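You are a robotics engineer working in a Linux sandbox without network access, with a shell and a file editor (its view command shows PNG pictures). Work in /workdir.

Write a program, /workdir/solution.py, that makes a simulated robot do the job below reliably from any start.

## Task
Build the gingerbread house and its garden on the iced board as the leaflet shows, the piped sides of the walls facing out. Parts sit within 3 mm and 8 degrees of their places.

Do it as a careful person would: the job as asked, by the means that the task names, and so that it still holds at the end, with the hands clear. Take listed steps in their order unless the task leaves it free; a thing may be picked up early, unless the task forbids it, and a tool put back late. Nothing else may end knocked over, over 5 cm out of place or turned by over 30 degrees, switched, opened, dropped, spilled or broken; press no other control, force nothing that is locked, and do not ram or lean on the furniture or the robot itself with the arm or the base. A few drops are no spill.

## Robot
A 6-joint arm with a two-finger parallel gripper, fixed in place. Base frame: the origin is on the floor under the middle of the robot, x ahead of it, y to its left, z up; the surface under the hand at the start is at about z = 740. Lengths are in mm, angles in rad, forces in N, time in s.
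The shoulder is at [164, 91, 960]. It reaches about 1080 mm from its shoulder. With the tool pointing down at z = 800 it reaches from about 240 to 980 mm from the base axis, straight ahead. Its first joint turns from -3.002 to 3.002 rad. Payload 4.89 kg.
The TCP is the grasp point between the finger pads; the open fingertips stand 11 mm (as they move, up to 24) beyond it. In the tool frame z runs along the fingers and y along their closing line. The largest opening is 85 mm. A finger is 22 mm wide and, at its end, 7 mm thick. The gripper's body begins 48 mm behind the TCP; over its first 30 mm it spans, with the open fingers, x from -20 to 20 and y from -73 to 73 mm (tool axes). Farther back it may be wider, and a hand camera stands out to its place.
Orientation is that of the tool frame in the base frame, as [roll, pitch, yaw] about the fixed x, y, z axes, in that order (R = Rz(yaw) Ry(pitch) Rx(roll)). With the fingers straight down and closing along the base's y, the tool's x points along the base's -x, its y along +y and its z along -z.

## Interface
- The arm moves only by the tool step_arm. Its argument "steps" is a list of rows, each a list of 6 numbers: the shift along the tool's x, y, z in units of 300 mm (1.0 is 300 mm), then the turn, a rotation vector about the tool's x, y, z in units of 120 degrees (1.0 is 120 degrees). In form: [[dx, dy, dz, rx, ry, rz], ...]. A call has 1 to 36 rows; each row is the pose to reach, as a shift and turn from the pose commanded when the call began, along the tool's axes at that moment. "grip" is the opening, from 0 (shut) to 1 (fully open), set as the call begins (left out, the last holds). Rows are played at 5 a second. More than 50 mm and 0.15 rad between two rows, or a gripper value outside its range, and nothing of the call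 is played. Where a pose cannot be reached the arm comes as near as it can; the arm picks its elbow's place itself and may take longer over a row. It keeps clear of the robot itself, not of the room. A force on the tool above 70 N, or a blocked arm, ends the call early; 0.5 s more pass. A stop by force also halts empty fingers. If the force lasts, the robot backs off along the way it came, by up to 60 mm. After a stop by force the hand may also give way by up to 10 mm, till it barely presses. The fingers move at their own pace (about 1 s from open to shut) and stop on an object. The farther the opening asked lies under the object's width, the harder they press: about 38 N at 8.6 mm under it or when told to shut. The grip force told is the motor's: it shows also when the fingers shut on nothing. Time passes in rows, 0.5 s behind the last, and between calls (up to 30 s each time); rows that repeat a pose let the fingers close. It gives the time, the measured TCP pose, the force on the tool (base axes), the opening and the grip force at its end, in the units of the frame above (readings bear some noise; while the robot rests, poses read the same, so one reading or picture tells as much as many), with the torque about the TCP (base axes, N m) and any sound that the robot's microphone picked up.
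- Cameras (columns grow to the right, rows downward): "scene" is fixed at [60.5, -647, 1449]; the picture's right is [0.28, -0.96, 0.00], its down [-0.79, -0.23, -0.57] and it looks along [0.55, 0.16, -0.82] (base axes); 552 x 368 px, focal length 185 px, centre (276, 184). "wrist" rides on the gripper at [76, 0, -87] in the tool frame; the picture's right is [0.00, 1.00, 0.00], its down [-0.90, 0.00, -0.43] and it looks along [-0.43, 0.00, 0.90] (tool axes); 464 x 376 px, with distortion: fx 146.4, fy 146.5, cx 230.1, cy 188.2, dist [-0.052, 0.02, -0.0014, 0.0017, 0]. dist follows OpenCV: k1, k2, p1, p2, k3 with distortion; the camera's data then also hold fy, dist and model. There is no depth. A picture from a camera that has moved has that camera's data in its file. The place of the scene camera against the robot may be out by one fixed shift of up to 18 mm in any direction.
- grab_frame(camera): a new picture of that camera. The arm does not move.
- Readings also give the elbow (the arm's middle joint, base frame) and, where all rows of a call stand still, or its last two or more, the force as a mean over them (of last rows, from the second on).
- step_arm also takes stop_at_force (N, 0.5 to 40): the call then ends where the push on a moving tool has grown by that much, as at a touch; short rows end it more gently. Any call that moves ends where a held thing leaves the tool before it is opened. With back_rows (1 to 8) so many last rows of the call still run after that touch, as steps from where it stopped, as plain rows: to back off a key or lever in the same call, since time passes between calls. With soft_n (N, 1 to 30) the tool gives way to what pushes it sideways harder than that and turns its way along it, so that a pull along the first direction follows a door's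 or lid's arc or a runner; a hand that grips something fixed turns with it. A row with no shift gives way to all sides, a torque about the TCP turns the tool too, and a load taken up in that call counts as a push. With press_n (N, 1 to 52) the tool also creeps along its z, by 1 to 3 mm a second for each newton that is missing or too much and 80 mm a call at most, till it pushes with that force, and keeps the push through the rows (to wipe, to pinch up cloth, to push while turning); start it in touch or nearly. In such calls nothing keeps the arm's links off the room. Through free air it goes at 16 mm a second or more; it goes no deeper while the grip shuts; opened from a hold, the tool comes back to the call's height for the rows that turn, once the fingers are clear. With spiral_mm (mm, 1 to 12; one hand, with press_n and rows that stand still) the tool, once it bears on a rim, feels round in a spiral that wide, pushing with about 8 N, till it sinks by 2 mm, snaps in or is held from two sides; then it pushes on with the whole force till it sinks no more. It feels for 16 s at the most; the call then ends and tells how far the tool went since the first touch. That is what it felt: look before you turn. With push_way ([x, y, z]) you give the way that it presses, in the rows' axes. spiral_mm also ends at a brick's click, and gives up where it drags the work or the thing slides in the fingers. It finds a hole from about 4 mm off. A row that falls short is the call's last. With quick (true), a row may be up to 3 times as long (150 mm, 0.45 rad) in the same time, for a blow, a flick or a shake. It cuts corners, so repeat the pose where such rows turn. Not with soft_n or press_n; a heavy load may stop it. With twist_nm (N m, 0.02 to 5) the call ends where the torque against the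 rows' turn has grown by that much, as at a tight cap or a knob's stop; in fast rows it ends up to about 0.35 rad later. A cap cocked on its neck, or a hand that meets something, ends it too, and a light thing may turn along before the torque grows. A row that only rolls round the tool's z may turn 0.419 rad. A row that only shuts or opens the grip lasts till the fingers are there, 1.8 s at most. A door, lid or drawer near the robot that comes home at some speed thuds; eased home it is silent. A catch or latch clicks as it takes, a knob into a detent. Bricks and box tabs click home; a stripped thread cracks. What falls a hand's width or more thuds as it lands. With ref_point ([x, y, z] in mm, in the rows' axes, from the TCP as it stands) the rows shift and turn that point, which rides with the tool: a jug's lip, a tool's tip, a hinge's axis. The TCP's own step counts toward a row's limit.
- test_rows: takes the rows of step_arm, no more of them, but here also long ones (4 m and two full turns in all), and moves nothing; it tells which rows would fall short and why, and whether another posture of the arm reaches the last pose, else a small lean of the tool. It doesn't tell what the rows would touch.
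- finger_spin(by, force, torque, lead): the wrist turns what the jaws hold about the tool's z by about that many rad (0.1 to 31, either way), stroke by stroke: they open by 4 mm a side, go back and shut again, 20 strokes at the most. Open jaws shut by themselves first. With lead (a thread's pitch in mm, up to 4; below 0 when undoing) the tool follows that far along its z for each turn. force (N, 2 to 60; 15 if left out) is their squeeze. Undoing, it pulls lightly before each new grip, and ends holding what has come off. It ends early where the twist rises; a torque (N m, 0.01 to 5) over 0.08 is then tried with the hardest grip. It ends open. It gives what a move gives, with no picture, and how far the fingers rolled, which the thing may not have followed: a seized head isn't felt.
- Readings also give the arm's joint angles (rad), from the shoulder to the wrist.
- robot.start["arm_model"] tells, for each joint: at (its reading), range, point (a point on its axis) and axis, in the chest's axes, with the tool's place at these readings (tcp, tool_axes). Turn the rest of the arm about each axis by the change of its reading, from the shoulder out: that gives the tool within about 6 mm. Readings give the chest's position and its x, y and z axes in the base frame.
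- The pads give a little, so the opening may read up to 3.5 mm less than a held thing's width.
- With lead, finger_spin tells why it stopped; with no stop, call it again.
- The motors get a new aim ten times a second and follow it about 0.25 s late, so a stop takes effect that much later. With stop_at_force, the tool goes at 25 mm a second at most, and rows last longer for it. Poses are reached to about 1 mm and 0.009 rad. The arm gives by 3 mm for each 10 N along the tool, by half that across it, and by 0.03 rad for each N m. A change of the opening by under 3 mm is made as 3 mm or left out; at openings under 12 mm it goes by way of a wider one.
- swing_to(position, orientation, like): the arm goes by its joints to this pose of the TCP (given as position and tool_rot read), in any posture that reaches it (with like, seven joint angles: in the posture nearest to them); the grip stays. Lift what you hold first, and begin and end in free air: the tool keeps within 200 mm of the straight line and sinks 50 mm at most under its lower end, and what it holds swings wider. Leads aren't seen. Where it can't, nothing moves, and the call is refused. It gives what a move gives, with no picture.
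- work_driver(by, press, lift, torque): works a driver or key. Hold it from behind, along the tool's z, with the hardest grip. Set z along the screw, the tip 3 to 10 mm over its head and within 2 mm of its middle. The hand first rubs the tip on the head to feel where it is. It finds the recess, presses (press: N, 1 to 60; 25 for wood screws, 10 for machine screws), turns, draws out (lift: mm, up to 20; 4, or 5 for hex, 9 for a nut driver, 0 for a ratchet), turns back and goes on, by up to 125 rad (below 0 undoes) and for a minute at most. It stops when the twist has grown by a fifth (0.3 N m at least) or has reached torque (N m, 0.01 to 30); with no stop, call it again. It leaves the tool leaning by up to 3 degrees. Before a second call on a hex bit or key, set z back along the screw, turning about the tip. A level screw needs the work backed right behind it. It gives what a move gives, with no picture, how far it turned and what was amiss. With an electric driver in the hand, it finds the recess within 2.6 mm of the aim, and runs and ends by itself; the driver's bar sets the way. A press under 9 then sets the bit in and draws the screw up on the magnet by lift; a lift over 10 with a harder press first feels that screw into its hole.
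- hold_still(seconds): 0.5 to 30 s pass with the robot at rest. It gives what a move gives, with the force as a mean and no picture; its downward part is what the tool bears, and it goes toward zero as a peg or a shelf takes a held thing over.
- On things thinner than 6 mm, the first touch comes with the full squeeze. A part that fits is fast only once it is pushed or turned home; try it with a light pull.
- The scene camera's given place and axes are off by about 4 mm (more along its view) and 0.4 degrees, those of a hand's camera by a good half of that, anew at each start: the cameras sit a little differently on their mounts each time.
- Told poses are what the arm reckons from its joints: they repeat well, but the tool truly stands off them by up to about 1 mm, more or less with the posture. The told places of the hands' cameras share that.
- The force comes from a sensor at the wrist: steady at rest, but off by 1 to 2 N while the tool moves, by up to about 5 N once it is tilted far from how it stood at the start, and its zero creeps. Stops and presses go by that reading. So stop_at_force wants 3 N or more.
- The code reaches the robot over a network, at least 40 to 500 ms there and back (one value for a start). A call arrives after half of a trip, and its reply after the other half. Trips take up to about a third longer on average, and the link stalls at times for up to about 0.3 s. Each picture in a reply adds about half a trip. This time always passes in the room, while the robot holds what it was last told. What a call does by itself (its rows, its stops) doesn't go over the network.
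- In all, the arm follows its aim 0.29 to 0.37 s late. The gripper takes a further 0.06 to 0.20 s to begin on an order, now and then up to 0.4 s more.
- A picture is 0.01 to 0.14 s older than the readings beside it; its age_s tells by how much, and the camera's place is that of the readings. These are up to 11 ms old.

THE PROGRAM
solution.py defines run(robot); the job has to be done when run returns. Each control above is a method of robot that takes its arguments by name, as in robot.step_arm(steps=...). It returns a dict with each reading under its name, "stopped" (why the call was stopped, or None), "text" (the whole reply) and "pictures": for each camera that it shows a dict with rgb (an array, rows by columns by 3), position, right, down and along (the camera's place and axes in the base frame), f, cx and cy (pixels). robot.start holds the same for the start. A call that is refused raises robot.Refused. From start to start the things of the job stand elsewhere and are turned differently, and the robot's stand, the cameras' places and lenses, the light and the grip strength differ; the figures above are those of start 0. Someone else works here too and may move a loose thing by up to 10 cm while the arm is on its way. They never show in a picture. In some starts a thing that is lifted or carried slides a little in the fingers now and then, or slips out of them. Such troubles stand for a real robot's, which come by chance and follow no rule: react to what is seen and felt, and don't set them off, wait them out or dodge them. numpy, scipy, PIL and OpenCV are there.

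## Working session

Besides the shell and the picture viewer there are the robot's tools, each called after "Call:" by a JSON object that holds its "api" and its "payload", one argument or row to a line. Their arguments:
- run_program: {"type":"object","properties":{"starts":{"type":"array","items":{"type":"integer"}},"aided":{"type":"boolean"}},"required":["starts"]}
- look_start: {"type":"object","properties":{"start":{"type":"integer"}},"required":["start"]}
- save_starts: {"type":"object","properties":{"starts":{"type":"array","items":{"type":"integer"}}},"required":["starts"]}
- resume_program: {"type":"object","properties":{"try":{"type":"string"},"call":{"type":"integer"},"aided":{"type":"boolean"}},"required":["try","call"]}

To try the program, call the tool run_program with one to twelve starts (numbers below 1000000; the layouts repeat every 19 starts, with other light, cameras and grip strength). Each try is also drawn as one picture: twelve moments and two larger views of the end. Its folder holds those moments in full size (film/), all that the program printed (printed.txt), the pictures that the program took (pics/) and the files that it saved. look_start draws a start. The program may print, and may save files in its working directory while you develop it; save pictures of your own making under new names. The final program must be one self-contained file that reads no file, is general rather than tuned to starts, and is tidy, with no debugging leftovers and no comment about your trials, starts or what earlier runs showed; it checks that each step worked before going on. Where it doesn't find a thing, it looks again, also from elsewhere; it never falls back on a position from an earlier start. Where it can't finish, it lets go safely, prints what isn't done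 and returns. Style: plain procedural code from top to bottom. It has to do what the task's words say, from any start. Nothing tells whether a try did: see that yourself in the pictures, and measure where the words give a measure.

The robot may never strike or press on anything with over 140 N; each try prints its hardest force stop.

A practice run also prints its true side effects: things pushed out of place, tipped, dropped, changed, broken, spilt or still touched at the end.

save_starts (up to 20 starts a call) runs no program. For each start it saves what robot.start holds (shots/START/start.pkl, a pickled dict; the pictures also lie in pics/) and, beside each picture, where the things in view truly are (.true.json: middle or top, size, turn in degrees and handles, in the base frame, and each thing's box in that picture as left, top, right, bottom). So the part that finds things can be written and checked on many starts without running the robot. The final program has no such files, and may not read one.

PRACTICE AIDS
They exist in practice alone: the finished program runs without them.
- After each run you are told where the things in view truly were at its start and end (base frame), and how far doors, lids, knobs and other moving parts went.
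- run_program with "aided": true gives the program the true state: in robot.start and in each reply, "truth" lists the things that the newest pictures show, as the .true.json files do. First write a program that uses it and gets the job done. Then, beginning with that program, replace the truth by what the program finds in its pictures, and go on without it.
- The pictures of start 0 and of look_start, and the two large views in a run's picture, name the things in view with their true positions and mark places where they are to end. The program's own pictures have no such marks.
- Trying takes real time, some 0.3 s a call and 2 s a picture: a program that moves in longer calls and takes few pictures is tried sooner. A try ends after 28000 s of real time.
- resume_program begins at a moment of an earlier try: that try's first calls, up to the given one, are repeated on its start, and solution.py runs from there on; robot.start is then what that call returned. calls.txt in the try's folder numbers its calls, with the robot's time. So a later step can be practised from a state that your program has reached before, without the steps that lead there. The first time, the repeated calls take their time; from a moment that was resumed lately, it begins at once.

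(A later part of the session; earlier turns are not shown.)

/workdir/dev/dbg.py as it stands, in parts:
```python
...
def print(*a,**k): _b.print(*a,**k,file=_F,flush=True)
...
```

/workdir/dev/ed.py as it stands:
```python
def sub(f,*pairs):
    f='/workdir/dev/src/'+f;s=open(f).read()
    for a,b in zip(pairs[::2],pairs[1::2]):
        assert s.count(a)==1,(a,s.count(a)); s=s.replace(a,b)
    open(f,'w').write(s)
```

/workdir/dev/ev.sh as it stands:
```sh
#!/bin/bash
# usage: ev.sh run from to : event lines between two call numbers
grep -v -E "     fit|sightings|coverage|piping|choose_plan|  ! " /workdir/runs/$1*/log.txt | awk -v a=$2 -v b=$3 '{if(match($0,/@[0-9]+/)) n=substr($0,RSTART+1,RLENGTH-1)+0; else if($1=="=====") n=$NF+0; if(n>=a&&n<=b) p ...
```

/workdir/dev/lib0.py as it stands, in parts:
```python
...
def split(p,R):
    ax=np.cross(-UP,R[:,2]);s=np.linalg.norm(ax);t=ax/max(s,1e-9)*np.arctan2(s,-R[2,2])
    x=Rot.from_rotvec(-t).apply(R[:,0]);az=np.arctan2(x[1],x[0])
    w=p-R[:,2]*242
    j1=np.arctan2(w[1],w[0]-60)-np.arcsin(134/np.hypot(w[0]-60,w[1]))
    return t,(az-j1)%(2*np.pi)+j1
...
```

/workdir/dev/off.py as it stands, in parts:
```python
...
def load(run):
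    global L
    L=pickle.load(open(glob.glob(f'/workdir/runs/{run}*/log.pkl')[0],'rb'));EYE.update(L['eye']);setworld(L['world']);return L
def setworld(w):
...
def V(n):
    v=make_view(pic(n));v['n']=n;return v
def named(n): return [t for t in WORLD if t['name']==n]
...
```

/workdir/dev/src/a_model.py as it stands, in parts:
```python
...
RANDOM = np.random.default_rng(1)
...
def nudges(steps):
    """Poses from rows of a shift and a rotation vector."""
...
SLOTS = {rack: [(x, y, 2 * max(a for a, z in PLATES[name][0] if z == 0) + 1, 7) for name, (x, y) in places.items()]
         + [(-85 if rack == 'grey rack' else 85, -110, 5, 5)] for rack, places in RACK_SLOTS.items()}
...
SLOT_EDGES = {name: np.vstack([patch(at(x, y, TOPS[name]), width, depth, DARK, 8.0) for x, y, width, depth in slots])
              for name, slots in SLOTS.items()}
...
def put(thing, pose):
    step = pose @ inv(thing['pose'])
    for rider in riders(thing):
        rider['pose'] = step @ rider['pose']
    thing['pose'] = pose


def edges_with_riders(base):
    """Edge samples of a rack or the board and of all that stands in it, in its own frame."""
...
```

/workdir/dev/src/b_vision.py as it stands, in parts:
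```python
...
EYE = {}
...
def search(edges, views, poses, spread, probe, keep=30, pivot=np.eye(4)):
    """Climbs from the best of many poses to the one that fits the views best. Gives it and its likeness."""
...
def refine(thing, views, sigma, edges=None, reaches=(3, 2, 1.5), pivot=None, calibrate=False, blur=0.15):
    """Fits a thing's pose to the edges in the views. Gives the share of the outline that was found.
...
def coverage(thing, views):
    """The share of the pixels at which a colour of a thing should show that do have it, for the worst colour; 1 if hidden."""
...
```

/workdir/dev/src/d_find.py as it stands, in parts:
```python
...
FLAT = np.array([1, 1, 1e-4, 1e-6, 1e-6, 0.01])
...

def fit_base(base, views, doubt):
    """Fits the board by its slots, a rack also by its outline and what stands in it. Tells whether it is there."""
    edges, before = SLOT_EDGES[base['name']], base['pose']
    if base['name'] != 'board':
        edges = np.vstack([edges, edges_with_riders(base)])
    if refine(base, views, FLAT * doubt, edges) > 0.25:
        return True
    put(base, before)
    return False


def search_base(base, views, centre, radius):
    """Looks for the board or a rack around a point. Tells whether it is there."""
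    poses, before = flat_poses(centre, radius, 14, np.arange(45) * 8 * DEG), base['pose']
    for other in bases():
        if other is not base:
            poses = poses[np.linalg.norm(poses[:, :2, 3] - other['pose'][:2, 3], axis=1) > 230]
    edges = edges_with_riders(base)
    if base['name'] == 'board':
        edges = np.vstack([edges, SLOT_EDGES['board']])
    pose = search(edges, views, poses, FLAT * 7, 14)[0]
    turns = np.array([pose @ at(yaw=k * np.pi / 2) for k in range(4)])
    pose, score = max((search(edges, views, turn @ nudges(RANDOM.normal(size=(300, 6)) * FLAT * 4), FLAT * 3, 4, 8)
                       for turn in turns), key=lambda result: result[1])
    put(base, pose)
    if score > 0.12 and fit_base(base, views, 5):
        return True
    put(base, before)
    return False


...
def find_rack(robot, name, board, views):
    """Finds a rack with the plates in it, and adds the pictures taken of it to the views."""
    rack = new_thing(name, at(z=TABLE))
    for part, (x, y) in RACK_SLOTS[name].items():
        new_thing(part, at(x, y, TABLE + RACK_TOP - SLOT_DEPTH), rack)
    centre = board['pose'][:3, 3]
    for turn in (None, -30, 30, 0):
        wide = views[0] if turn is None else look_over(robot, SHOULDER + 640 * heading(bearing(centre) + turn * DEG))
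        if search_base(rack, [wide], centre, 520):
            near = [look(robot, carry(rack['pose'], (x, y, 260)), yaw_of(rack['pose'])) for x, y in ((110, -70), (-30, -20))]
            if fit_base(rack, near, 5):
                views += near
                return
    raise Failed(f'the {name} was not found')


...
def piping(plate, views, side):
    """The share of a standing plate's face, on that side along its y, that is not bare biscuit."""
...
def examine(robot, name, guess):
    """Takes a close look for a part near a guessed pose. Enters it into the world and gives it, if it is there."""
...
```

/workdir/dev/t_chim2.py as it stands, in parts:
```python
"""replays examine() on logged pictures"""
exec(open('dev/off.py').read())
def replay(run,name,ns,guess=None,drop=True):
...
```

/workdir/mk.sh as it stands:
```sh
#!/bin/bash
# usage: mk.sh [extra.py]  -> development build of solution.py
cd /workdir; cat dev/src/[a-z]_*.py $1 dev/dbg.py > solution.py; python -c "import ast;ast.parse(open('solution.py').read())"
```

```bash
cd /workdir; dev/ev.sh 047_start325 85 215 150 | head -60; echo; dev/ev.sh 047_start339 620 900 150 | grep -v "sink\|=====" | head -50
```

```text
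 sink@85: 9.5 xy [-0.3 -0.1] 
 spiral@86: ok 
 sink@88: 3.0 xy [ 0. -0.4] 
 build@94: done [2.2 3. ] 
===== window gable 94
 plan@98 cost 2.6 w 6 tool (266,-888,821 48/165) goal (537,-645,760 43/0.0) [56, 28]
 take@102: 5.2 force 25 
 sink@108: 26 xy [ 0.3 -0.3] 
 confirm@114: unconf-wind 
 examine@122: window gable (535,-647,781 43/10) None
 confirm@134: unconf-wall 
 examine@142: wall (524,-577,756 134/9.6) None
 review@142: amiss[1]
 build@142: FAIL-wind
===== wall 142
 examine@150: window gable (535,-647,781 43/11) None
 plan@150 cost 3.8 w 6 tool (523,-657,859 -136/168) goal (211,-859,744 48/0.0) [10]
 take@154: 5.2 force 25 
 sink@159: 1.2 xy [ 0.4 -0.4] 
 examine@171: window gable (211,-860,744 47/0.1) grey rack
 put_aside@171: aside-wind
 examine@180: wall (523,-577,756 134/6.0) None
 plan@180 cost 1.7 w 6 tool (527,-581,811 134/174) goal (537,-590,750 133/0.0) [10]
 take@184: 5.2 force 24 
 sink@189: 0.8 xy [ 0.4 -0. ] 
 build@195: done [0.9 0.3]
===== doorway gable 195
 confirm@199: unconf-door 
 examine@208: doorway gable (824,-373,744 -137/0.4) blue rack
 plan@208 cost 1.8 w 6 tool (824,-373,823 42/179) goal (481,-587,760 -136/0.0) [56, 28]
 take@212: 5.2 force 25 

 take@624: 37 force 13 
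 examine@639: fence (724,2.8,757 -135/90) None
 plan@639 cost 10 w 38 tool (731,36,768 44/135) goal (757,-88,784 87/90) [10]
 take@644: 37 force 13 
 peck@688: nopeck-fenc 
 search_base@693: rebase blue rack True 
 examine@706: fence (687,-124,757 -14/90) None 
 review@714: none 
 plan@714 cost 10 w 38 tool (705,-149,778 165/180) goal (200,-428,757 52/90) []
 take@719: 37 force 13 
 examine@734: fence (200,-428,757 -127/90) None
 plan@734 cost 11 w 38 tool (233,-416,766 -127/128) goal (134,-628,784 135/90) [10]
 take@738: 37 force 12 
 examine@756: fence (135,-628,784 154/89) None
 plan@756 cost 9.4 w 6 tool (160,-596,800 51/135) goal (481,-217,750 -39/0.0) [10]
 take@760: 5.6 force 21 
 search_base@765: rebase board True
 build@776: done [1.2 0.3]
 plan@780 cost 3.1 w 6 tool (180,-651,783 52/179) goal (628,-338,750 -39/0.0) [10]
 take@784: 5.6 force 21 
 DROP-fenc (385,-508,923 90/179)
 examine@799: fence (313,-559,755 77/0.4) None
 seek@799: seek-fenc
 review@807: none
 examine@815: fence (313,-559,755 77/0.3) None
 plan@815 cost 3.9 w 6 tool (313,-559,794 77/179) goal (230,-677,744 52/0.0) [10]
 take@819: 5.6 force 21 
 examine@834: fence (229,-677,744 51/0.2) grey rack
 plan@834 cost 3.1 w 6 tool (230,-677,783 51/179) goal (628,-338,750 140/0.0) [10]
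 take@838: 5.6 force 22 
 build@849: done [1.6 0.5]
 examine@861: chimney None None 
 examine@873: chimney None None
 examine@886: chimney None None
 examine@898: chimney None None 
```

```bash
cd /workdir && python - <<'EOF'
import glob,re,collections
D=collections.defaultdict(list)
for f in sorted(glob.glob('/workdir/runs/04[5-7]*/log.txt')):
    name=None
    for l in open(f):
        m=re.match(r'===== ([a-z ]+) \d+',l)
        if m: name=m[1]
        m=re.search(r'build@(\d+): done \[\s*([\d.]+)\s+([\d.]+)\s*\]',l)
        if m: D[name].append((float(m[2]),float(m[3]),f.split('/')[3][:3]+'_'+f.split('/')[3][-3:],int(m[1])))
import numpy as np
for k,v in D.items():
    a=np.array([x[:2] for x in v]); print(k,len(v),'median',np.median(a,0),'p90',np.percentile(a,90,axis=0).round(1),[x for x in sorted(v,reverse=True) if x[0]>=1.8 or x[1]>4][:7])
EOF
dev/ev.sh 047_start325 60 94 150; grep -n "fit wall" runs/047_start325/log.txt | sed -n 1,8p | cut -c1-170
```

```text
wall 59 median [0.9 0.3] p90 [1.2 0.7] [(2.2, 3.0, '047_325', 94)]
window gable 27 median [1.4 0.4] p90 [1.6 0.5] [(2.0, 0.3, '046_308', 105)]
doorway gable 28 median [1.1 0.3] p90 [1.4 0.6] []
door 28 median [0.7  0.35] p90 [1.3 0.4] []
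roof 54 median [1.1 1. ] p90 [1.6 1.5] [(2.2, 0.9, '047_339', 177), (2.0, 1.2, '046_318', 196)]
ridge 27 median [1.3 1.1] p90 [1.6 2. ] [(1.9, 1.3, '047_325', 534)]
chimney 25 median [1.  1.8] p90 [1.6 2.6] [(1.8, 2.4, '046_308', 223), (1.8, 1.0, '046_312', 230)]
forked tree 57 median [0.9 0.3] p90 [1.2 0.7] []
pointed tree 54 median [0.8 0.4] p90 [1.4 0.9] []
snowman 26 median [1.3 0.4] p90 [1.6 1. ] []
man 52 median [0.7 0.4] p90 [1.5 1. ] [(2.0, 1.7, '047_327', 828), (2.0, 0.7, '047_328', 393), (1.8, 1.6, '047_334', 347), (1.8, 1.0, '045_289', 648)]
lollipop 50 median [0.2 0.5] p90 [0.8 1.9] [(2.4, 5.6, '046_313', 583)]
fence 52 median [0.9 0.4] p90 [1.2 0.6] []
 sink@60: -0.2 xy [ 0.6 -0.2] 
 build@66: done [1. 0.2] 
===== wall 66
 plan@70 cost 1.7 w 6 tool (798,-315,799 -137/180) goal (536,-591,750 133/0.0) [10]
 take@74: 5.2 force 24 
 sink@80: 9.5 xy [-0.2 -0.1] 
 sink@82: -0.0 xy [-0.5 -0.2] 
 slide_in_fingers@83: 0.0 
 sink@85: 9.5 xy [-0.3 -0.1] 
 spiral@86: ok 
 sink@88: 3.0 xy [ 0. -0.4] 
 build@94: done [2.2 3. ] 
===== window gable 94
81:     fit wall [49, 51] share 0.89 d [ 0.3  0.1  0.1 -0.   0.  -0.3] (211.6,-859.8,744.1 yaw -132.3 tilt 0.0)
91:     fit wall [64, 66] share 0.92 d [-0.1 -0.1  1.   0.2 -0.  -0.1] (481.4,-643.9,751.0 yaw -46.4 tilt 0.2)
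96:     fit wall [68, 70] share 0.37 d [-1.1  0.   0.1 -0.  -0.  -0.1] (798.2,-315.9,744.1 yaw -137.2 tilt 0.0)
111:     fit wall [92, 94] share 0.23 d [ 0.6  0.8  2.2  0.6 -0.8 -2.8] (536.1,-590.4,752.2 yaw 131.0 tilt 1.0)
158:     fit wall [124, 126, 128, 130] share 0.01 d [ 0.4 -0.3  0.1 -0.1 -0.1 -0.5] (536.0,-590.0,752.3 yaw 130.5 tilt 1.0)
160:     fit wall [132, 134] share 0.05 d [ 0.2  0.3 -0.3  0.4  0.1  0.2] (535.8,-590.1,752.0 yaw 130.7 tilt 1.1)
163:     fit wall [136, 138] share 0.07 d [ 3.8  1.7 -0.1  3.9 -3.8  1.7] (532.2,-588.2,752.2 yaw 132.1 tilt 6.4)
165:     fit wall [136, 138] share 0.06 d [ 1.3 -1.9  0.3 -5.6 -3.3 -0.9] (539.4,-590.0,817.9 yaw -48.8 tilt 172.6)
```

```bash
cd /workdir && grep -n "blue rack" runs/047_start325/log.txt | head -14 | cut -c1-190; python - <<'EOF'
import glob,re
# shares of rack fits and of in-rack plate fits in recent runs
lo=[];n=0
for f in sorted(glob.glob('/workdir/runs/04[5-7]*/log.txt')):
    L=open(f).read().split('\n')
    for a,b in zip(L,L[1:]):
        m=re.match(r'\s+fit (blue|grey) rack \[(.*)\] share ([\d.]+)',a); k=re.match(r'\s+fit ([a-z ]+) \[(.*)\] share ([\d.]+)',b)
        if m and k and k[2]==m[2] and 'rack' not in k[1] and k[1]!='lollipop':
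            n+=1; lo.append((float(m[3]),float(k[3]),k[1],f.split('/')[3][:3]+'_'+f.split('/')[3][-3:],m[2]))
print(n); print(sorted(lo)[:14]); print(sorted(lo,key=lambda x:x[1])[:22])
import numpy as np; print(np.percentile([x[:2] for x in lo],[2,5,10,50],axis=0))
EOF
```

```text
7:     fit blue rack [2] share 0.38 d [-2.1 -0.5  0.  -0.  -0.  -0.8] (722.5,-316.8,740.0 yaw -137.0 tilt 0.0)
8:  search_base@19:  blue rack True cpu 4
9:     fit blue rack [21, 23] share 0.31 d [-0.2 -4.1 -0.  -0.   0.  -0.2] (719.8,-313.7,740.0 yaw -137.2 tilt 0.0)
95:     fit blue rack [68, 70] share 0.34 d [ 0.3  0.  -0.   0.   0.   0.2] (719.7,-313.9,740.0 yaw -137.0 tilt 0.0)
312:     fit blue rack [197, 199] share 0.41 d [-3.  -0.4 -0.   0.   0.  -0.2] (721.6,-311.6,740.0 yaw -137.2 tilt 0.0)
346:  examine@208: doorway gable (824.1,-373.2,744.1 yaw -137.1 tilt 0.4) blue rack cpu 14
357:     fit blue rack [225, 227] share 0.17 d [-1.9  0.9 -0.   0.   0.  -0.2] (723.6,-311.0,740.0 yaw -137.4 tilt 0.0)
358:     fit blue rack [229] share 0.88 d [ 1.1 -3.4 -0.   0.   0.  -0.2] (709.2,-323.9,740.0 yaw -137.2 tilt 0.0)
359:  search_base@229: rebase blue rack True 
360:     fit blue rack [231, 233] share 0.84 d [-0.4 -0.  -0.  -0.   0.  -0. ] (709.5,-323.6,740.0 yaw -137.2 tilt 0.0)
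386:     fit blue rack [269, 271] share 0.86 d [-0.2 -0.3 -0.  -0.   0.   0.1] (709.4,-323.2,740.0 yaw -137.1 tilt 0.0)
412:     fit blue rack [307, 309] share 0.92 d [-0.3  0.1  0.  -0.   0.  -0. ] (709.7,-323.1,740.0 yaw -137.1 tilt 0.0)
451:     fit blue rack [364, 366] share 0.93 d [ 0.1  0.1  0.   0.   0.  -0.1] (709.7,-323.3,740.0 yaw -137.2 tilt 0.0)
513:     fit blue rack [441, 443] share 0.93 d [ 0.7  0.1  0.   0.  -0.   0.1] (709.2,-323.8,740.0 yaw -137.1 tilt 0.0)
417
[(0.34, 0.37, 'wall', '047_325', '68, 70'), (0.41, 0.09, 'doorway gable', '047_325', '197, 199'), (0.56, 0.76, 'wall', '046_318', '76, 78'), (0.64, 0.61, 'door', '045_291', '224, 226'), (0.64, 0.67, 'wall', '047_323', '77, 79'), (0.66, 0.65, 'forked tree', '046_308', '225, 227'), (0.66, 0.75, 'forked tree', '047_327', '288, 290'), (0.66, 0.76, 'wall', '047_337', '59, 61'), (0.67, 0.65, 'forked tree', '047_337', '244, 246'), (0.68, 0.59, 'door', '047_328', '182, 184'), (0.68, 0.65, 'door', '045_296', '529, 531'), (0.68, 0.65, 'door', '047_327', '182, 184'), (0.68, 0.68, 'door', '045_289', '254, 256'), (0.68, 0.72, 'wall', '046_308', '69, 71')]
[(0.41, 0.09, 'doorway gable', '047_325', '197, 199'), (0.78, 0.15, 'pointed tree', '046_310', '389, 391'), (0.79, 0.33, 'snowman', '047_323', '677, 679'), (0.83, 0.34, 'snowman', '046_319', '331, 333'), (0.81, 0.36, 'snowman', '046_318', '317, 319'), (0.88, 0.36, 'man', '047_323', '715, 717'), (0.77, 0.37, 'snowman', '045_286', '630, 632'), (0.34, 0.37, 'wall', '047_325', '68, 70'), (0.78, 0.38, 'snowman', '046_305', '344, 346'), (0.81, 0.4, 'man', '046_310', '417, 419'), (0.79, 0.4, 'snowman', '047_337', '322, 324'), (0.85, 0.41, 'man', '047_337', '360, 362'), (0.83, 0.42, 'snowman', '045_296', '1066, 1068'), (0.74, 0.42, 'snowman', '046_308', '306, 308'),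 (0.88, 0.42, 'man', '047_313', '600, 602'), (0.81, 0.43, 'snowman', '046_313', '466, 468'), (0.82, 0.44, 'snowman', '046_315', '489, 491'), (0.82, 0.44, 'snowman', '047_333', '308, 310'), (0.8, 0.45, 'snowman', '047_313', '404, 406'), (0.81, 0.45, 'snowman', '047_334', '292, 294'), (0.76, 0.46, 'snowman', '045_291', '1292, 1294'), (0.89, 0.46, 'man', '046_318', '355, 357')]
[[0.6732 0.3864]
 [0.69   0.46  ]
 [0.71   0.536 ]
 [0.83   0.75  ]]
```

```bash
cd /workdir && python - <<'EOF'
import glob,re,collections
import numpy as np
D=collections.defaultdict(list)
for f in sorted(glob.glob('/workdir/runs/04[2-7]*/log.txt')):
    for a in open(f):
        m=re.match(r'\s+fit (blue rack|grey rack|board) \[(.*)\] share ([\d.]+)',a)
        if m: D[m[1][-4:],len(m[2].split(','))].append((float(m[3]),f.split('/')[3][:3]+'_'+f.split('/')[3][-3:],m[2]))
for k,v in D.items():
    s=np.array([x[0] for x in v]); print(k,len(v),np.histogram(s,[0,.1,.25,.3,.35,.4,.45,.5,.55,.6,1])[0],[x for x in sorted(v) if .2<x[0]<.5][:12])
EOF
```

```text
('oard', 1) 657 [  2   1   0   0   0   0   0   1   1 652] []
('oard', 6) 32 [ 0  0  0  0  0  0  0  0  0 32] []
('rack', 1) 253 [  0   3   0   1   2   4  16  13   7 207] [(0.22, '047_339', '691'), (0.31, '046_310', '239'), (0.38, '047_325', '2'), (0.39, '044_269', '40'), (0.4, '047_323', '2'), (0.42, '046_307', '398'), (0.42, '047_337', '2'), (0.43, '046_318', '2'), (0.45, '045_286', '2'), (0.45, '046_305', '2'), (0.46, '045_291', '270'), (0.46, '046_315', '337')]
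('rack', 2) 541 [  0   1   3   3   2   1   2   0   4 525] [(0.27, '046_318', '21, 23'), (0.29, '047_327', '21, 23'), (0.29, '047_337', '21, 23'), (0.31, '047_325', '21, 23'), (0.33, '045_289', '21, 23'), (0.34, '047_325', '68, 70'), (0.37, '046_322', '21, 23'), (0.39, '045_286', '21, 23'), (0.41, '047_325', '197, 199'), (0.45, '046_310', '21, 23'), (0.47, '047_333', '21, 23')]
('oard', 2) 645 [  0   0   0   0   0   0   3   2   0 640] [(0.47, '045_291', '631, 633'), (0.47, '046_308', '283, 285'), (0.47, '047_325', '532, 534')]
('oard', 4) 189 [  0   0   0   0   0   0   0   0   0 189] []
```

```bash
cd /workdir && python - <<'EOF'
import glob,re
import numpy as np
for f in sorted(glob.glob('/workdir/runs/04[5-7]*/log.txt')):
    t=open(f).read()
    for rack in ('grey','blue'):
        ms=re.findall(r'fit %s rack \[(.*)\] share ([\d.]+) d .* \(([-\d.]+),([-\d.]+),[-\d.]+ yaw ([-\d.]+)'%rack,t)
        good=[m for m in ms[2:] if float(m[1])>.6][0]
        if min(float(m[1]) for m in ms[:2])<.56: print(f.split('/')[3],rack,[(m[0],m[1],np.round(np.array(m[2:],float)-np.array(good[2:],float),1).tolist()) for m in ms[:3]])
EOF
```

```text
045_start286 blue [('2', '0.45', [5.9, 5.9, 0.0]), ('21, 23', '0.39', [1.7, 1.9, -0.2]), ('73, 75', '0.72', [0.0, 0.0, 0.0])]
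045_start289 blue [('2', '0.54', [6.2, 7.2, -0.2]), ('21, 23', '0.33', [3.5, 3.8, -0.2]), ('64, 66', '0.74', [0.0, 0.0, 0.0])]
045_start291 blue [('2', '0.47', [3.6, 8.6, -0.1]), ('21, 23', '0.57', [0.7, 1.3, -0.3]), ('71, 73', '0.72', [0.0, 0.0, 0.0])]
045_start296 blue [('2', '0.48', [6.4, 3.1, -0.1]), ('21, 23', '0.77', [-0.2, -0.6, -0.1]), ('68, 70', '0.75', [0.0, 0.0, 0.0])]
046_start305 blue [('2', '0.45', [7.7, 2.8, 0.1]), ('21, 23', '0.57', [0.2, -0.2, 0.0]), ('72, 74', '0.70', [0.0, 0.0, 0.0])]
046_start307 blue [('2', '0.51', [5.6, 4.5, 0.0]), ('21, 23', '0.77', [0.3, 0.2, -0.1]), ('54, 56', '0.76', [0.0, 0.0, 0.0])]
046_start308 blue [('2', '0.49', [7.8, 1.5, 0.0]), ('21, 23', '0.71', [-0.3, -1.1, 0.1]), ('69, 71', '0.68', [0.0, 0.0, 0.0])]
046_start310 blue [('2', '0.48', [6.3, 7.6, -0.4]), ('21, 23', '0.45', [1.0, 1.9, -0.3]), ('65, 67', '0.82', [0.0, 0.0, 0.0])]
046_start312 blue [('2', '0.54', [6.0, 4.8, 0.0]), ('21, 23', '0.78', [0.5, 0.1, -0.2]), ('64, 66', '0.76', [0.0, 0.0, 0.0])]
046_start313 blue [('2', '0.50', [5.5, 3.3, 0.2]), ('21, 23', '0.70', [0.2, -0.1, 0.1]), ('53, 55', '0.72', [0.0, 0.0, 0.0])]
046_start316 blue [('2', '0.54', [6.2, 4.8, 0.0]), ('21, 23', '0.68', [0.6, 0.5, -0.3]), ('65, 67', '0.78', [0.0, 0.0, 0.0])]
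046_start318 grey [('2', '0.53', [1.6, -0.1, -0.1]), ('17, 19', '0.65', [0.7, 0.0, -0.1]), ('56, 58', '0.68', [0.0, 0.0, 0.0])]
046_start318 blue [('2', '0.43', [6.1, 7.8, -0.1]), ('21, 23', '0.27', [4.6, 5.3, -0.2]), ('76, 78', '0.56', [0.9, 1.0, -0.1])]
046_start319 blue [('2', '0.47', [5.9, 5.4, 0.1]), ('21, 23', '0.59', [0.7, 0.5, -0.1]), ('53, 55', '0.73', [0.0, 0.0, 0.0])]
046_start322 blue [('2', '0.48', [5.6, 7.4, 0.0]), ('21, 23', '0.37', [1.8, 2.4, -0.1]), ('74, 76', '0.78', [0.0, 0.0, 0.0])]
047_start313 blue [('2', '0.52', [4.0, 5.3, 0.0]), ('21, 23', '0.72', [0.4, 0.6, -0.3]), ('53, 55', '0.76', [0.0, 0.0, 0.0])]
047_start323 grey [('2', '0.49', [1.2, 0.0, -0.2]), ('17, 19', '0.66', [0.3, -0.4, 0.0]), ('58, 60', '0.71', [0.0, 0.0, 0.0])]
047_start323 blue [('2', '0.40', [5.0, 4.0, -0.1]), ('21, 23', '0.65', [0.5, 0.2, -0.3]), ('77, 79', '0.64', [0.0, 0.0, 0.0])]
047_start325 blue [('2', '0.38', [13.3, 7.1, 0.2]), ('21, 23', '0.31', [10.6, 10.2, 0.0]), ('68, 70', '0.34', [10.5, 10.0, 0.2])]
047_start327 blue [('2', '0.48', [8.8, 4.8, 0.1]), ('21, 23', '0.29', [3.4, 3.9, 0.2]), ('69, 71', '0.73', [0.0, 0.0, 0.0])]
047_start333 blue [('2', '0.57', [6.4, 5.2, 0.0]), ('21, 23', '0.47', [0.2, 0.1, 0.0]), ('73, 75', '0.74', [0.0, 0.0, 0.0])]
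047_start334 blue [('2', '0.51', [5.2, 5.3, 0.0]), ('21, 23', '0.78', [0.4, 0.2, -0.1]), ('64, 66', '0.75', [0.0, 0.0, 0.0])]
047_start337 grey [('2', '0.51', [0.5, 0.4, -0.3]), ('17, 19', '0.62', [-0.2, -0.4, -0.1]), ('59, 61', '0.66', [0.0, 0.0, 0.0])]
047_start337 blue [('2', '0.42', [6.3, 5.3, 0.0]), ('21, 23', '0.29', [3.2, 3.2, 0.0]), ('78, 80', '0.69', [0.0, 0.0, 0.0])]
047_start339 blue [('2', '0.47', [2.3, 2.0, -0.1]), ('21, 23', '0.82', [0.5, 0.2, -0.2]), ('64, 66', '0.76', [0.0, 0.0, 0.0])]
047_start340 blue [('2', '0.54', [0.5, -0.7, -0.1]), ('21, 23', '0.74', [0.4, -0.3, -0.1]), ('159, 161', '0.82', [0.0, 0.0, 0.0])]
```

```bash
cd /workdir && python - <<'EOF'
exec(open('dev/ed.py').read())
sub('d_find.py', '''def fit_base(base, views, doubt):
    """Fits the board by its slots, a rack also by its outline and what stands in it. Tells whether it is there."""
    edges, before = SLOT_EDGES[base['name']], base['pose']
    if base['name'] != 'board':
        edges = np.vstack([edges, edges_with_riders(base)])
    if refine(base, views, FLAT * doubt, edges) > 0.25:
        return True
    put(base, before)
    return False
''', '''def fit_base(base, views, doubt, enough=0.4):
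    """Fits the board by its slots, a rack also by its outline and what stands in it. Tells whether enough of it shows there."""
    edges, before = SLOT_EDGES[base['name']], base['pose']
    if base['name'] != 'board':
        edges = np.vstack([edges, edges_with_riders(base)])
    share, pose = refine(base, views, FLAT * doubt, edges), base['pose']
    if share < 0.55:
        # About that much still fits when it is shifted along its slots.
        nearby = pose @ nudges(RANDOM.normal(size=(800, 6)) * FLAT * (12, 12, 1, 1, 1, 2))
        put(base, search(edges, views, nearby, FLAT * 3, 4, 8)[0])
        other_share = refine(base, views, FLAT * 4, edges)
        if other_share > max(share + 0.08, 0.4):
            share, pose = other_share, base['pose']
    put(base, pose if share > 0.25 else before)
    return share > enough
''', "    if score > 0.12 and fit_base(base, views, 5):", "    if score > 0.12 and fit_base(base, views, 5, 0.25):",
"            if fit_base(rack, near, 5):", "            if fit_base(rack, near, 5, 0.25):")
EOF
cat > dev/t_base.py <<'EOF'
exec(open('dev/off.py').read())
from multiprocessing import Pool
def one(r):
    load(r); F=L['fits']
    for i,f in enumerate(F):
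        if f['name'] in SLOTS and f['share']<.55 and f['views']!=[2] and i>2:
            later=[g for g in F[i+1:] if g['name']==f['name'] and g['share']>.65 and len(g['views'])>1]
            setworld(f['world']); EYE.update(f['eye']); b=named(f['name'])[0]; put(b,f['before'])
            sh=[]; rf=refine
            def g(*a,**k): x=rf(*a,**k); sh.append(round(float(x),2)); return x
            globals()['refine']=g; t0=time.time(); ok=fit_base(b,[V(n) for n in f['views']],5 if f['views'][0]<30 else 1); globals()['refine']=rf
            e=lambda p: later and round(float(np.linalg.norm((p-later[0]['pose'])[:3,3])),1)
            print(r[:3],r[-3:],f['name'][:4],f['views'],'old %.2f err'%f['share'],e(f['pose']),'new',sh,ok,'err',e(b['pose']),'%.1fs'%(time.time()-t0),flush=True)
runs=[r.split('/')[1] for r in sorted(glob.glob('runs/04[4567]*/log.pkl'))]
with Pool(2) as pool: pool.map(one,runs,1)
EOF
OMP_NUM_THREADS=1 timeout 550 python dev/t_base.py
```

```text
044 269 blue [38] old 0.10 err [] new [0.09, 0.13] False err [] 0.4s
044 269 blue [40] old 0.39 err [] new [0.38, 0.39] False err [] 0.3s
044 269 blue [42] old 0.15 err [] new [0.12, 0.0] False err [] 0.3s
045 286 blue [21, 23] old 0.39 err 2.6 new [0.39, 0.7] True err 0.6 0.8s
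045 291 blue [270] old 0.46 err 1.9 new [0.45, 0.49] True err 1.9 0.3s
045 291 grey [474] old 0.53 err 1.2 new [0.69] True err 3.0 0.1s
045 289 blue [21, 23] old 0.33 err 5.2 new [0.33, 0.77] True err 0.6 0.7s
045 291 boar [631, 633] old 0.47 err 1.5 new [0.47, 0.24] True err 1.5 0.3s
046 307 blue [398] old 0.42 err 1.0 new [0.42, 0.4] True err 1.0 0.3s
046 308 boar [283, 285] old 0.47 err 1.9 new [0.47, 0.18] True err 1.9 0.3s
046 315 grey [337] old 0.46 err 0.8 new [0.29, 0.56] True err 1.0 0.4s
046 310 blue [21, 23] old 0.45 err 2.1 new [0.45, 0.8] True err 0.7 0.8s
046 310 blue [239] old 0.31 err 1.0 new [0.62] True err 4.3 0.1s
046 310 blue [319] old 0.51 err 1.2 new [0.46, 0.57] True err 4.2 0.3s
046 318 blue [21, 23] old 0.27 err 7.0 new [0.27, 0.68] True err 1.3 0.7s
047 313 blue [550] old 0.49 err 1.4 new [0.49, 0.58] True err 8.9 0.3s
047 315 boar [54] old 0.07 err 88.1 new [0.08, 0.16] False err 87.5 0.2s
046 322 blue [21, 23] old 0.37 err 3.0 new [0.37, 0.74] True err 0.9 0.7s
047 323 boar [263] old 0.51 err 0.8 new [0.51, 0.52] True err 1.0 0.2s
047 315 boar [310, 312] old 0.50 err 0.2 new [0.5, 0.5] True err 0.1 0.3s
047 325 blue [21, 23] old 0.31 err 14.3 new [0.31, 0.83] True err 0.2 0.7s
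047 327 blue [21, 23] old 0.29 err 5.2 new [0.29, 0.72] True err 0.6 0.8s
047 325 blue [68, 70] old 0.34 err 14.0 new [0.34, 0.78] True err 0.2 0.8s
047 333 blue [21, 23] old 0.47 err 0.3 new [0.47, 0.74] True err 0.2 0.8s
047 325 blue [197, 199] old 0.41 err 17.0 new [0.41, 0.85] True err 0.6 0.8s
047 337 blue [21, 23] old 0.29 err 4.6 new [0.29, 0.65] True err 0.4 0.8s
047 325 blue [225, 227] old 0.17 err 18.9 new [0.16, 0.73] True err 0.4 0.7s
047 339 blue [691] old 0.22 err [] new [0.24, 0.37] False err [] 0.2s
047 325 boar [532, 534] old 0.47 err 0.5 new [0.47, 0.46] True err 0.5 0.4s
047 339 boar [763] old 0.09 err 0.5 new [0.28, 0.26] False err 1.0 0.2s
047 325 boar [551, 553] old 0.54 err 1.2 new [0.56] True err 1.1 0.2s
047 339 boar [767] old 0.11 err 0.5 new [0.08, 0.17] False err 0.4 0.2s
```

```bash
cd /workdir && python - <<'EOF'
exec(open('dev/ed.py').read())
sub('d_find.py', "if other_share > max(share + 0.08, 0.4):", "if other_share > max(share + 0.2, 0.5):")
EOF
sed -i 's/5 if f\[.views.\]\[0\]<30 else 1)/5 if f["views"][0]<30 else 2 if len(f["views"])>1 else .5)/' dev/t_base.py; OMP_NUM_THREADS=1 timeout 550 python dev/t_base.py | grep -v "21, 23"; dev/ev.sh 047_start327 330 700 140 | grep -v "sink\|=====\|take@" | head -50
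```

```text
044 269 blue [38] old 0.10 err [] new [0.1, 0.08] False err [] 0.4s
044 269 blue [40] old 0.39 err [] new [0.38, 0.39] False err [] 0.3s
044 269 blue [42] old 0.15 err [] new [0.15, 0.03] False err [] 0.3s
045 291 blue [270] old 0.46 err 1.9 new [0.46, 0.49] True err 1.9 0.4s
045 291 grey [474] old 0.53 err 1.2 new [0.53, 0.71] True err 1.2 0.4s
045 291 boar [631, 633] old 0.47 err 1.5 new [0.47, 0.24] True err 1.5 0.3s
046 307 blue [398] old 0.42 err 1.0 new [0.42, 0.4] True err 1.0 0.3s
046 308 boar [283, 285] old 0.47 err 1.9 new [0.47, 0.18] True err 1.9 0.4s
046 315 grey [337] old 0.46 err 0.8 new [0.46, 0.41] True err 0.8 0.4s
046 310 blue [239] old 0.31 err 1.0 new [0.31, 0.58] True err 4.8 0.3s
046 310 blue [319] old 0.51 err 1.2 new [0.51, 0.57] True err 1.2 0.3s
047 313 blue [550] old 0.49 err 1.4 new [0.49, 0.58] True err 1.4 0.3s
047 315 boar [54] old 0.07 err 88.1 new [0.07, 0.09] False err 87.5 0.2s
047 315 boar [310, 312] old 0.50 err 0.2 new [0.5, 0.5] True err 0.2 0.4s
047 323 boar [263] old 0.51 err 0.8 new [0.51, 0.42] True err 0.8 0.2s
047 325 blue [68, 70] old 0.34 err 14.0 new [0.34, 0.78] True err 0.2 0.8s
047 325 blue [197, 199] old 0.41 err 17.0 new [0.41, 0.85] True err 0.6 0.8s
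047 339 blue [691] old 0.22 err [] new [0.22, 0.34] False err [] 0.2s
047 339 boar [763] old 0.09 err 0.5 new [0.09, 0.14] False err 0.4 0.2s
047 325 blue [225, 227] old 0.17 err 18.9 new [0.17, 0.73] True err 0.4 0.8s
047 339 boar [767] old 0.11 err 0.5 new [0.11, 0.07] False err 0.4 0.2s
047 325 boar [532, 534] old 0.47 err 0.5 new [0.47, 0.28] True err 0.5 0.3s
047 325 boar [551, 553] old 0.54 err 1.2 new [0.54, 0.29] True err 1.2 0.4s
 examine@345: forked tree (251,-735,744 45/0.3) grey rack
 plan@345 cost 1.9 w 6 tool (251,-735,803 -134/179) goal (424,-545,750 46/0.0) [10]
 build@360: done [1.3 0.5]
 plan@364 cost 1.9 w 6 tool (719,-276,803 46/180) goal (577,-386,750 -133/0.0) [10]
 build@381: done [1. 0.6] 
 plan@385 cost 5.1 w 6 tool (301,-597,830 46/179) goal (424,-544,760 -43/0.0) [60, 30]
 build@400: done [1.6 1.2] 
 plan@404 cost 5.2 w 6 tool (676,-236,831 -133/179) goal (577,-387,760 136/0.0) [60, 30]
 DROP-poin (615,-329,918 171/179)
 examine@423: pointed tree (620,-329,747 -72/69) None
 seek@423: seek-poin
 review@431: none 
 examine@439: pointed tree (620,-329,748 107/69) None
 room-poin
 choose_drag@439: (593,-347,793 60/180) [10. 172 0. ] True 
 drag@444: drag-poin 
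 examine@452: pointed tree (624,-324,742 -79/61) None
 review@460: none 
 plan@460 cost 13 w 35 tool (597,-329,784 10/131) goal (553,-133,757 -43/90) []
 examine@479: pointed tree (553,-134,757 -43/90) None
 plan@479 cost 12 w 35 tool (514,-175,768 46/128) goal (772,-134,744 46/0.0) [10]
 peck@528: nopeck-poin 
 examine@543: pointed tree (550,-131,757 146/90) None
 review@552: none 
 room-poin
 choose_drag@552: (493,-179,780 120/180) [645 37 0. ] False 
 drag@557: drag-poin 
 examine@565: pointed tree (551,-129,757 147/90) None
 review@578: none 
 plan@578 cost 17 w 35 tool (521,-177,771 57/135) goal (811,-177,744 -133/0.0) [10]
 DROP-poin (673,-172,914 109/147)
 examine@598: pointed tree (602,-177,757 -121/90) None
 seek@598: seek-poin
 review@606: none 
 examine@614: pointed tree (602,-177,757 -121/90) None
 plan@614 cost 11 w 60 tool (602,-177,774 148/180) goal (552,-133,757 137/90) []
 examine@636: pointed tree (553,-133,757 -43/90) None
 plan@636 cost 12 w 35 tool (517,-170,773 46/135) goal (812,-179,744 46/0.0) [10]
 examine@656: pointed tree (812,-178,744 46/0.4) blue rack 
 plan@656 cost 7.2 w 6 tool (796,-195,790 -133/165) goal (576,-386,760 -43/0.0) [60, 30]
 build@671: done [0.9 0.8]
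 plan@675 cost 1.8 w 6 tool (271,-548,796 46/179) goal (358,-484,750 -133/0.0) [10]
 build@690: done [0.9 0.5] 
 plan@694 cost 2.0 w 6 tool (226,-595,806 -134/179) goal (382,-439,750 -133/0.0) [10]
 DROP-man (293,-528,896 -134/179)
```

```bash
cd /workdir && python - <<'EOF'
exec(open('dev/ed.py').read())
sub('d_find.py', '''def fit_base(base, views, doubt, enough=0.4):
    """Fits the board by its slots, a rack also by its outline and what stands in it. Tells whether enough of it shows there."""
''', '''def fit_base(base, views, doubt):
    """Fits the board by its slots, a rack also by its outline and what stands in it. Tells whether it is there."""
''', "    if share < 0.55:\n", "    if share < 0.55 and len(views) > 1:\n",
"    return share > enough\n", "    return share > (0.4 if len(views) > 1 else 0.25)\n",
"fit_base(base, views, 5, 0.25):", "fit_base(base, views, 5):", "fit_base(rack, near, 5, 0.25):", "fit_base(rack, near, 5):")
EOF
sed -n 15,36p dev/src/d_find.py; OMP_NUM_THREADS=1 timeout 550 python dev/t_base.py | grep ", .*\] old" | cut -c1-110; ./mk.sh; cp -r dev/src dev/src_048
```

```text
def fit_base(base, views, doubt):
    """Fits the board by its slots, a rack also by its outline and what stands in it. Tells whether it is there."""
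    edges, before = SLOT_EDGES[base['name']], base['pose']
    if base['name'] != 'board':
        edges = np.vstack([edges, edges_with_riders(base)])
    share, pose = refine(base, views, FLAT * doubt, edges), base['pose']
    if share < 0.55 and len(views) > 1:
        # About that much still fits when it is shifted along its slots.
        nearby = pose @ nudges(RANDOM.normal(size=(800, 6)) * FLAT * (12, 12, 1, 1, 1, 2))
        put(base, search(edges, views, nearby, FLAT * 3, 4, 8)[0])
        other_share = refine(base, views, FLAT * 4, edges)
        if other_share > max(share + 0.2, 0.5):
            share, pose = other_share, base['pose']
    put(base, pose if share > 0.25 else before)
    return share > (0.4 if len(views) > 1 else 0.25)


def search_base(base, views, centre, radius):
    """Looks for the board or a rack around a point. Tells whether it is there."""
    poses, before = flat_poses(centre, radius, 14, np.arange(45) * 8 * DEG), base['pose']
    for other in bases():
        if other is not base:
045 286 blue [21, 23] old 0.39 err 2.6 new [0.39, 0.7] True err 0.6 0.9s
045 289 blue [21, 23] old 0.33 err 5.2 new [0.33, 0.77] True err 0.6 0.8s
045 291 boar [631, 633] old 0.47 err 1.5 new [0.47, 0.23] True err 1.5 0.3s
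046 308 boar [283, 285] old 0.47 err 1.9 new [0.47, 0.18] True err 1.9 0.3s
046 310 blue [21, 23] old 0.45 err 2.1 new [0.45, 0.8] True err 0.7 0.8s
046 318 blue [21, 23] old 0.27 err 7.0 new [0.27, 0.68] True err 1.3 0.8s
046 322 blue [21, 23] old 0.37 err 3.0 new [0.37, 0.74] True err 0.9 0.7s
047 315 boar [310, 312] old 0.50 err 0.2 new [0.5, 0.28] True err 0.2 0.3s
047 325 blue [21, 23] old 0.31 err 14.3 new [0.31, 0.83] True err 0.2 0.8s
047 327 blue [21, 23] old 0.29 err 5.2 new [0.29, 0.72] True err 0.6 0.8s
047 325 blue [68, 70] old 0.34 err 14.0 new [0.34, 0.78] True err 0.2 0.8s
047 333 blue [21, 23] old 0.47 err 0.3 new [0.47, 0.74] True err 0.2 0.8s
047 325 blue [197, 199] old 0.41 err 17.0 new [0.41, 0.85] True err 0.6 0.9s
047 337 blue [21, 23] old 0.29 err 4.6 new [0.29, 0.65] True err 0.4 0.8s
047 325 blue [225, 227] old 0.17 err 18.9 new [0.17, 0.73] True err 0.4 0.7s
047 325 boar [532, 534] old 0.47 err 0.5 new [0.47, 0.28] True err 0.5 0.3s
047 325 boar [551, 553] old 0.54 err 1.2 new [0.54, 0.28] True err 1.2 0.4s
```

```bash
cd /workdir && python - <<'EOF'
import glob,re,collections
import numpy as np
S=collections.defaultdict(list); pip=[]; cal=[]; conf=collections.defaultdict(list)
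for f in sorted(glob.glob('/workdir/runs/04[5-7]*/log.txt')):
    tag=f.split('/')[3][:3]+'_'+f.split('/')[3][-3:]
    L=open(f).read().split('\n'); best=(0,0,0); sh=0; last=None
    for i,l in enumerate(L):
        m=re.match(r'\s+fit ([a-z ]+) \[(.*)\] share ([\d.]+)',l)
        if m:
            if m[1]=='board' and m[2].count(',')==5: cal.append(float(m[3]))
            if m[1] not in('board','grey rack','blue rack'): sh=float(m[3])
        m=re.match(r'\s+coverage@\d+: ([a-z ]+) ([\d.]+)',l)
        if m and sh*float(m[2])>best[0]: best=(round(sh*float(m[2]),2),sh,float(m[2]))
        if 'sightings@' in l or '=====' in l: best=(0,0,0)
        m=re.match(r'\s+examine@(\d+): ([a-z ]+) \(',l)
        if m: S[m[2]].append(best+(tag,m[1]))
        m=re.match(r'\s+piping@(\d+): 1 ([\d.]+)',l)
        if m:
            k=re.match(r'\s+piping@\d+: -1 ([\d.]+)',L[i+1]); pip.append((round(float(m[2])-float(k[1]),2),tag,m[1]))
print('cal',min(cal),np.median(cal))
for k,v in S.items(): print(k,len(v),sorted(v)[:5])
print(len(pip),np.histogram([p[0] for p in pip],[-1,-.2,-.1,-.05,0,.05,.1,.15,.2,1])); print([p for p in sorted(pip) if p[0]>-.03])
EOF
```

```text
cal 0.96 0.98
roof 158 [(0.34, 0.51, 0.67, '046_305', '154'), (0.35, 0.54, 0.65, '047_337', '162'), (0.35, 0.57, 0.62, '046_313', '328'), (0.36, 0.53, 0.68, '046_318', '158'), (0.36, 0.56, 0.64, '046_313', '344')]
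lollipop 133 [(0.42, 0.59, 0.71, '046_319', '390'), (0.43, 0.6, 0.71, '047_337', '381'), (0.43, 0.61, 0.7, '045_286', '907'), (0.44, 0.59, 0.75, '047_333', '39'), (0.45, 0.61, 0.73, '046_319', '39')]
chimney 60 [(0.25, 0.56, 0.44, '046_318', '223'), (0.25, 0.57, 0.43, '046_305', '251'), (0.27, 0.59, 0.46, '046_321', '48'), (0.28, 0.63, 0.44, '046_305', '51'), (0.29, 0.62, 0.47, '046_319', '51')]
window gable 16 [(0.5, 0.73, 0.69, '045_286', '114'), (0.51, 0.72, 0.71, '045_286', '130'), (0.52, 0.73, 0.71, '045_286', '149'), (0.55, 0.78, 0.7, '047_328', '108'), (0.55, 0.78, 0.7, '047_328', '126')]
doorway gable 28 [(0.35, 0.54, 0.64, '047_323', '447'), (0.44, 0.68, 0.65, '045_296', '309'), (0.45, 0.7, 0.65, '045_296', '468'), (0.46, 0.74, 0.62, '045_296', '497'), (0.47, 0.74, 0.63, '047_323', '476')]
ridge 9 [(0.45, 0.54, 0.84, '045_291', '524'), (0.47, 0.64, 0.73, '045_286', '355'), (0.48, 0.66, 0.73, '045_286', '371'), (0.53, 0.71, 0.75, '045_286', '390'), (0.56, 0.64, 0.87, '045_291', '488')]
forked tree 8 [(0.39, 0.55, 0.71, '047_327', '326'), (0.4, 0.58, 0.69, '045_286', '574'), (0.41, 0.58, 0.7, '047_327', '309'), (0.42, 0.61, 0.69, '045_286', '590'), (0.48, 0.61, 0.78, '045_296', '1049')]
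man 18 [(0.28, 0.46, 0.6, '045_286', '812'), (0.28, 0.5, 0.57, '045_286', '902'), (0.3, 0.5, 0.6, '047_327', '794'), (0.39, 0.56, 0.69, '045_286', '769'), (0.41, 0.61, 0.67, '047_313', '583')]
fence 13 [(0.44, 0.65, 0.67, '045_286', '1116'), (0.5, 0.64, 0.78, '045_286', '1096'), (0.53, 0.69, 0.77, '045_286', '1079'), (0.54, 0.68, 0.8, '047_339', '602'), (0.54, 0.75, 0.72, '046_310', '479')]
pointed tree 44 [(0.44, 0.6, 0.73, '045_289', '453'), (0.44, 0.62, 0.71, '045_289', '437'), (0.51, 0.64, 0.8, '047_327', '656'), (0.53, 0.58, 0.91, '045_296', '661'), (0.53, 0.58, 0.92, '045_296', '677')]
snowman 17 [(0, 0, 0, '045_289', '558'), (0, 0, 0, '045_289', '576'), (0, 0, 0, '045_289', '595'), (0, 0, 0, '045_296', '1091'), (0, 0, 0, '045_296', '1107')]
door 5 [(0.42, 0.66, 0.63, '045_291', '345'), (0.52, 0.69, 0.75, '045_291', '312'), (0.58, 0.77, 0.75, '045_291', '282'), (0.62, 0.8, 0.77, '045_291', '262'), (0.63, 0.82, 0.77, '045_291', '246')]
wall 13 [(0.58, 0.82, 0.71, '045_296', '127'), (0.59, 0.78, 0.76, '045_296', '400'), (0.6, 0.8, 0.75, '045_296', '444'), (0.62, 0.67, 0.93, '045_296', '329'), (0.67, 0.83, 0.81, '045_296', '423')]
146 (array([135,   0,   0,   2,   0,   0,   0,   2,   7]), array([-1.  , -0.2 , -0.1 , -0.05,  0.  ,  0.05,  0.1 ,  0.15,  0.2 ,
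        1.  ]))
[(-0.02, '045_296', '423'), (-0.01, '045_296', '281'), (0.15, '045_296', '261'), (0.19, '045_296', '444'), (0.27, '045_291', '189'), (0.28, '045_286', '189'), (0.32, '045_286', '226'), (0.38, '047_328', '108'), (0.46, '046_310', '106'), (0.48, '045_289', '141'), (0.5, '045_286', '149')]
```

```bash
cd /workdir && python - <<'EOF'
import glob,re,collections
S=collections.defaultdict(list)
for f in sorted(glob.glob('/workdir/runs/0[34]*/log.txt')):
    tag=f.split('/')[3][:3]+'_'+f.split('/')[3][-3:]
    if tag[:3]<'036': continue
    L=open(f).read().split('\n'); best=(0,0,0); sh=0
    for i,l in enumerate(L):
        m=re.match(r'\s+fit ([a-z ]+) \[(.*)\] share ([\d.]+)',l)
        if m and m[1] not in('board','grey rack','blue rack'): sh=float(m[3])
        m=re.match(r'\s+coverage@\d+: ([a-z ]+) ([\d.]+)',l)
        if m and sh*float(m[2])>best[0]: best=(round(sh*float(m[2]),2),sh,float(m[2]))
        if 'sightings@' in l or '=====' in l: best=(0,0,0)
        m=re.match(r'\s+examine@(\d+): ([a-z ]+) None None',l)
        if m: S[m[2]].append(best+(tag,m[1]))
for k,v in S.items(): print(k,len(v),sorted(v,reverse=True)[:6])
EOF
```

```text
chimney 73 [(0.22, 0.66, 0.33, '047_340', '716'), (0.22, 0.66, 0.33, '047_340', '635'), (0.22, 0.63, 0.35, '047_340', '655'), (0.22, 0.62, 0.35, '047_340', '736'), (0.21, 0.61, 0.35, '047_340', '748'), (0.21, 0.36, 0.59, '047_340', '74')]
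doorway gable 1 [(0.19, 0.36, 0.53, '036_277', '146')]
window gable 7 [(0.02, 0.08, 0.19, '037_266', '118'), (0.02, 0.07, 0.22, '037_266', '130'), (0.01, 0.06, 0.17, '037_266', '106'), (0.01, 0.05, 0.13, '037_266', '146'), (0.01, 0.04, 0.22, '037_266', '176'), (0.01, 0.04, 0.15, '045_296', '196')]
snowman 13 [(0.25, 0.25, 1.0, '037_266', '687'), (0.24, 0.24, 1.0, '037_266', '790'), (0.22, 0.22, 1.0, '037_266', '798'), (0.2, 0.2, 1.0, '037_266', '715'), (0.19, 0.19, 1.0, '037_266', '778'), (0.19, 0.19, 1.0, '037_266', '769')]
ridge 14 [(0.23, 0.26, 0.88, '040_274', '1720'), (0.22, 0.26, 0.83, '040_274', '361'), (0.21, 0.34, 0.63, '040_274', '333'), (0.2, 0.27, 0.75, '040_274', '1732'), (0.2, 0.23, 0.88, '040_274', '1708'), (0.19, 0.33, 0.57, '040_274', '433')]
forked tree 3 [(0, 0, 0, '040_274', '855'), (0, 0, 0, '040_274', '762'), (0, 0, 0, '040_274', '695')]
roof 14 [(0.32, 0.55, 0.59, '046_313', '274'), (0.28, 0.45, 0.62, '046_313', '266'), (0.2, 0.44, 0.45, '041_294', '39'), (0.16, 0.43, 0.38, '046_313', '234'), (0.15, 0.28, 0.53, '046_313', '254'), (0.1, 0.39, 0.26, '046_313', '246')]
pointed tree 1 [(0.01, 0.05, 0.14, '042_269', '685')]
man 6 [(0.24, 0.42, 0.57, '045_286', '889'), (0.24, 0.42, 0.56, '045_286', '829'), (0.22, 0.44, 0.51, '045_286', '845'), (0.21, 0.42, 0.5, '045_286', '857'), (0.18, 0.36, 0.49, '045_286', '877'), (0.13, 0.29, 0.46, '045_286', '865')]
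lollipop 2 [(0.0, 0.02, 0.01, '047_313', '625'), (0, 0, 0, '045_286', '955')]
```

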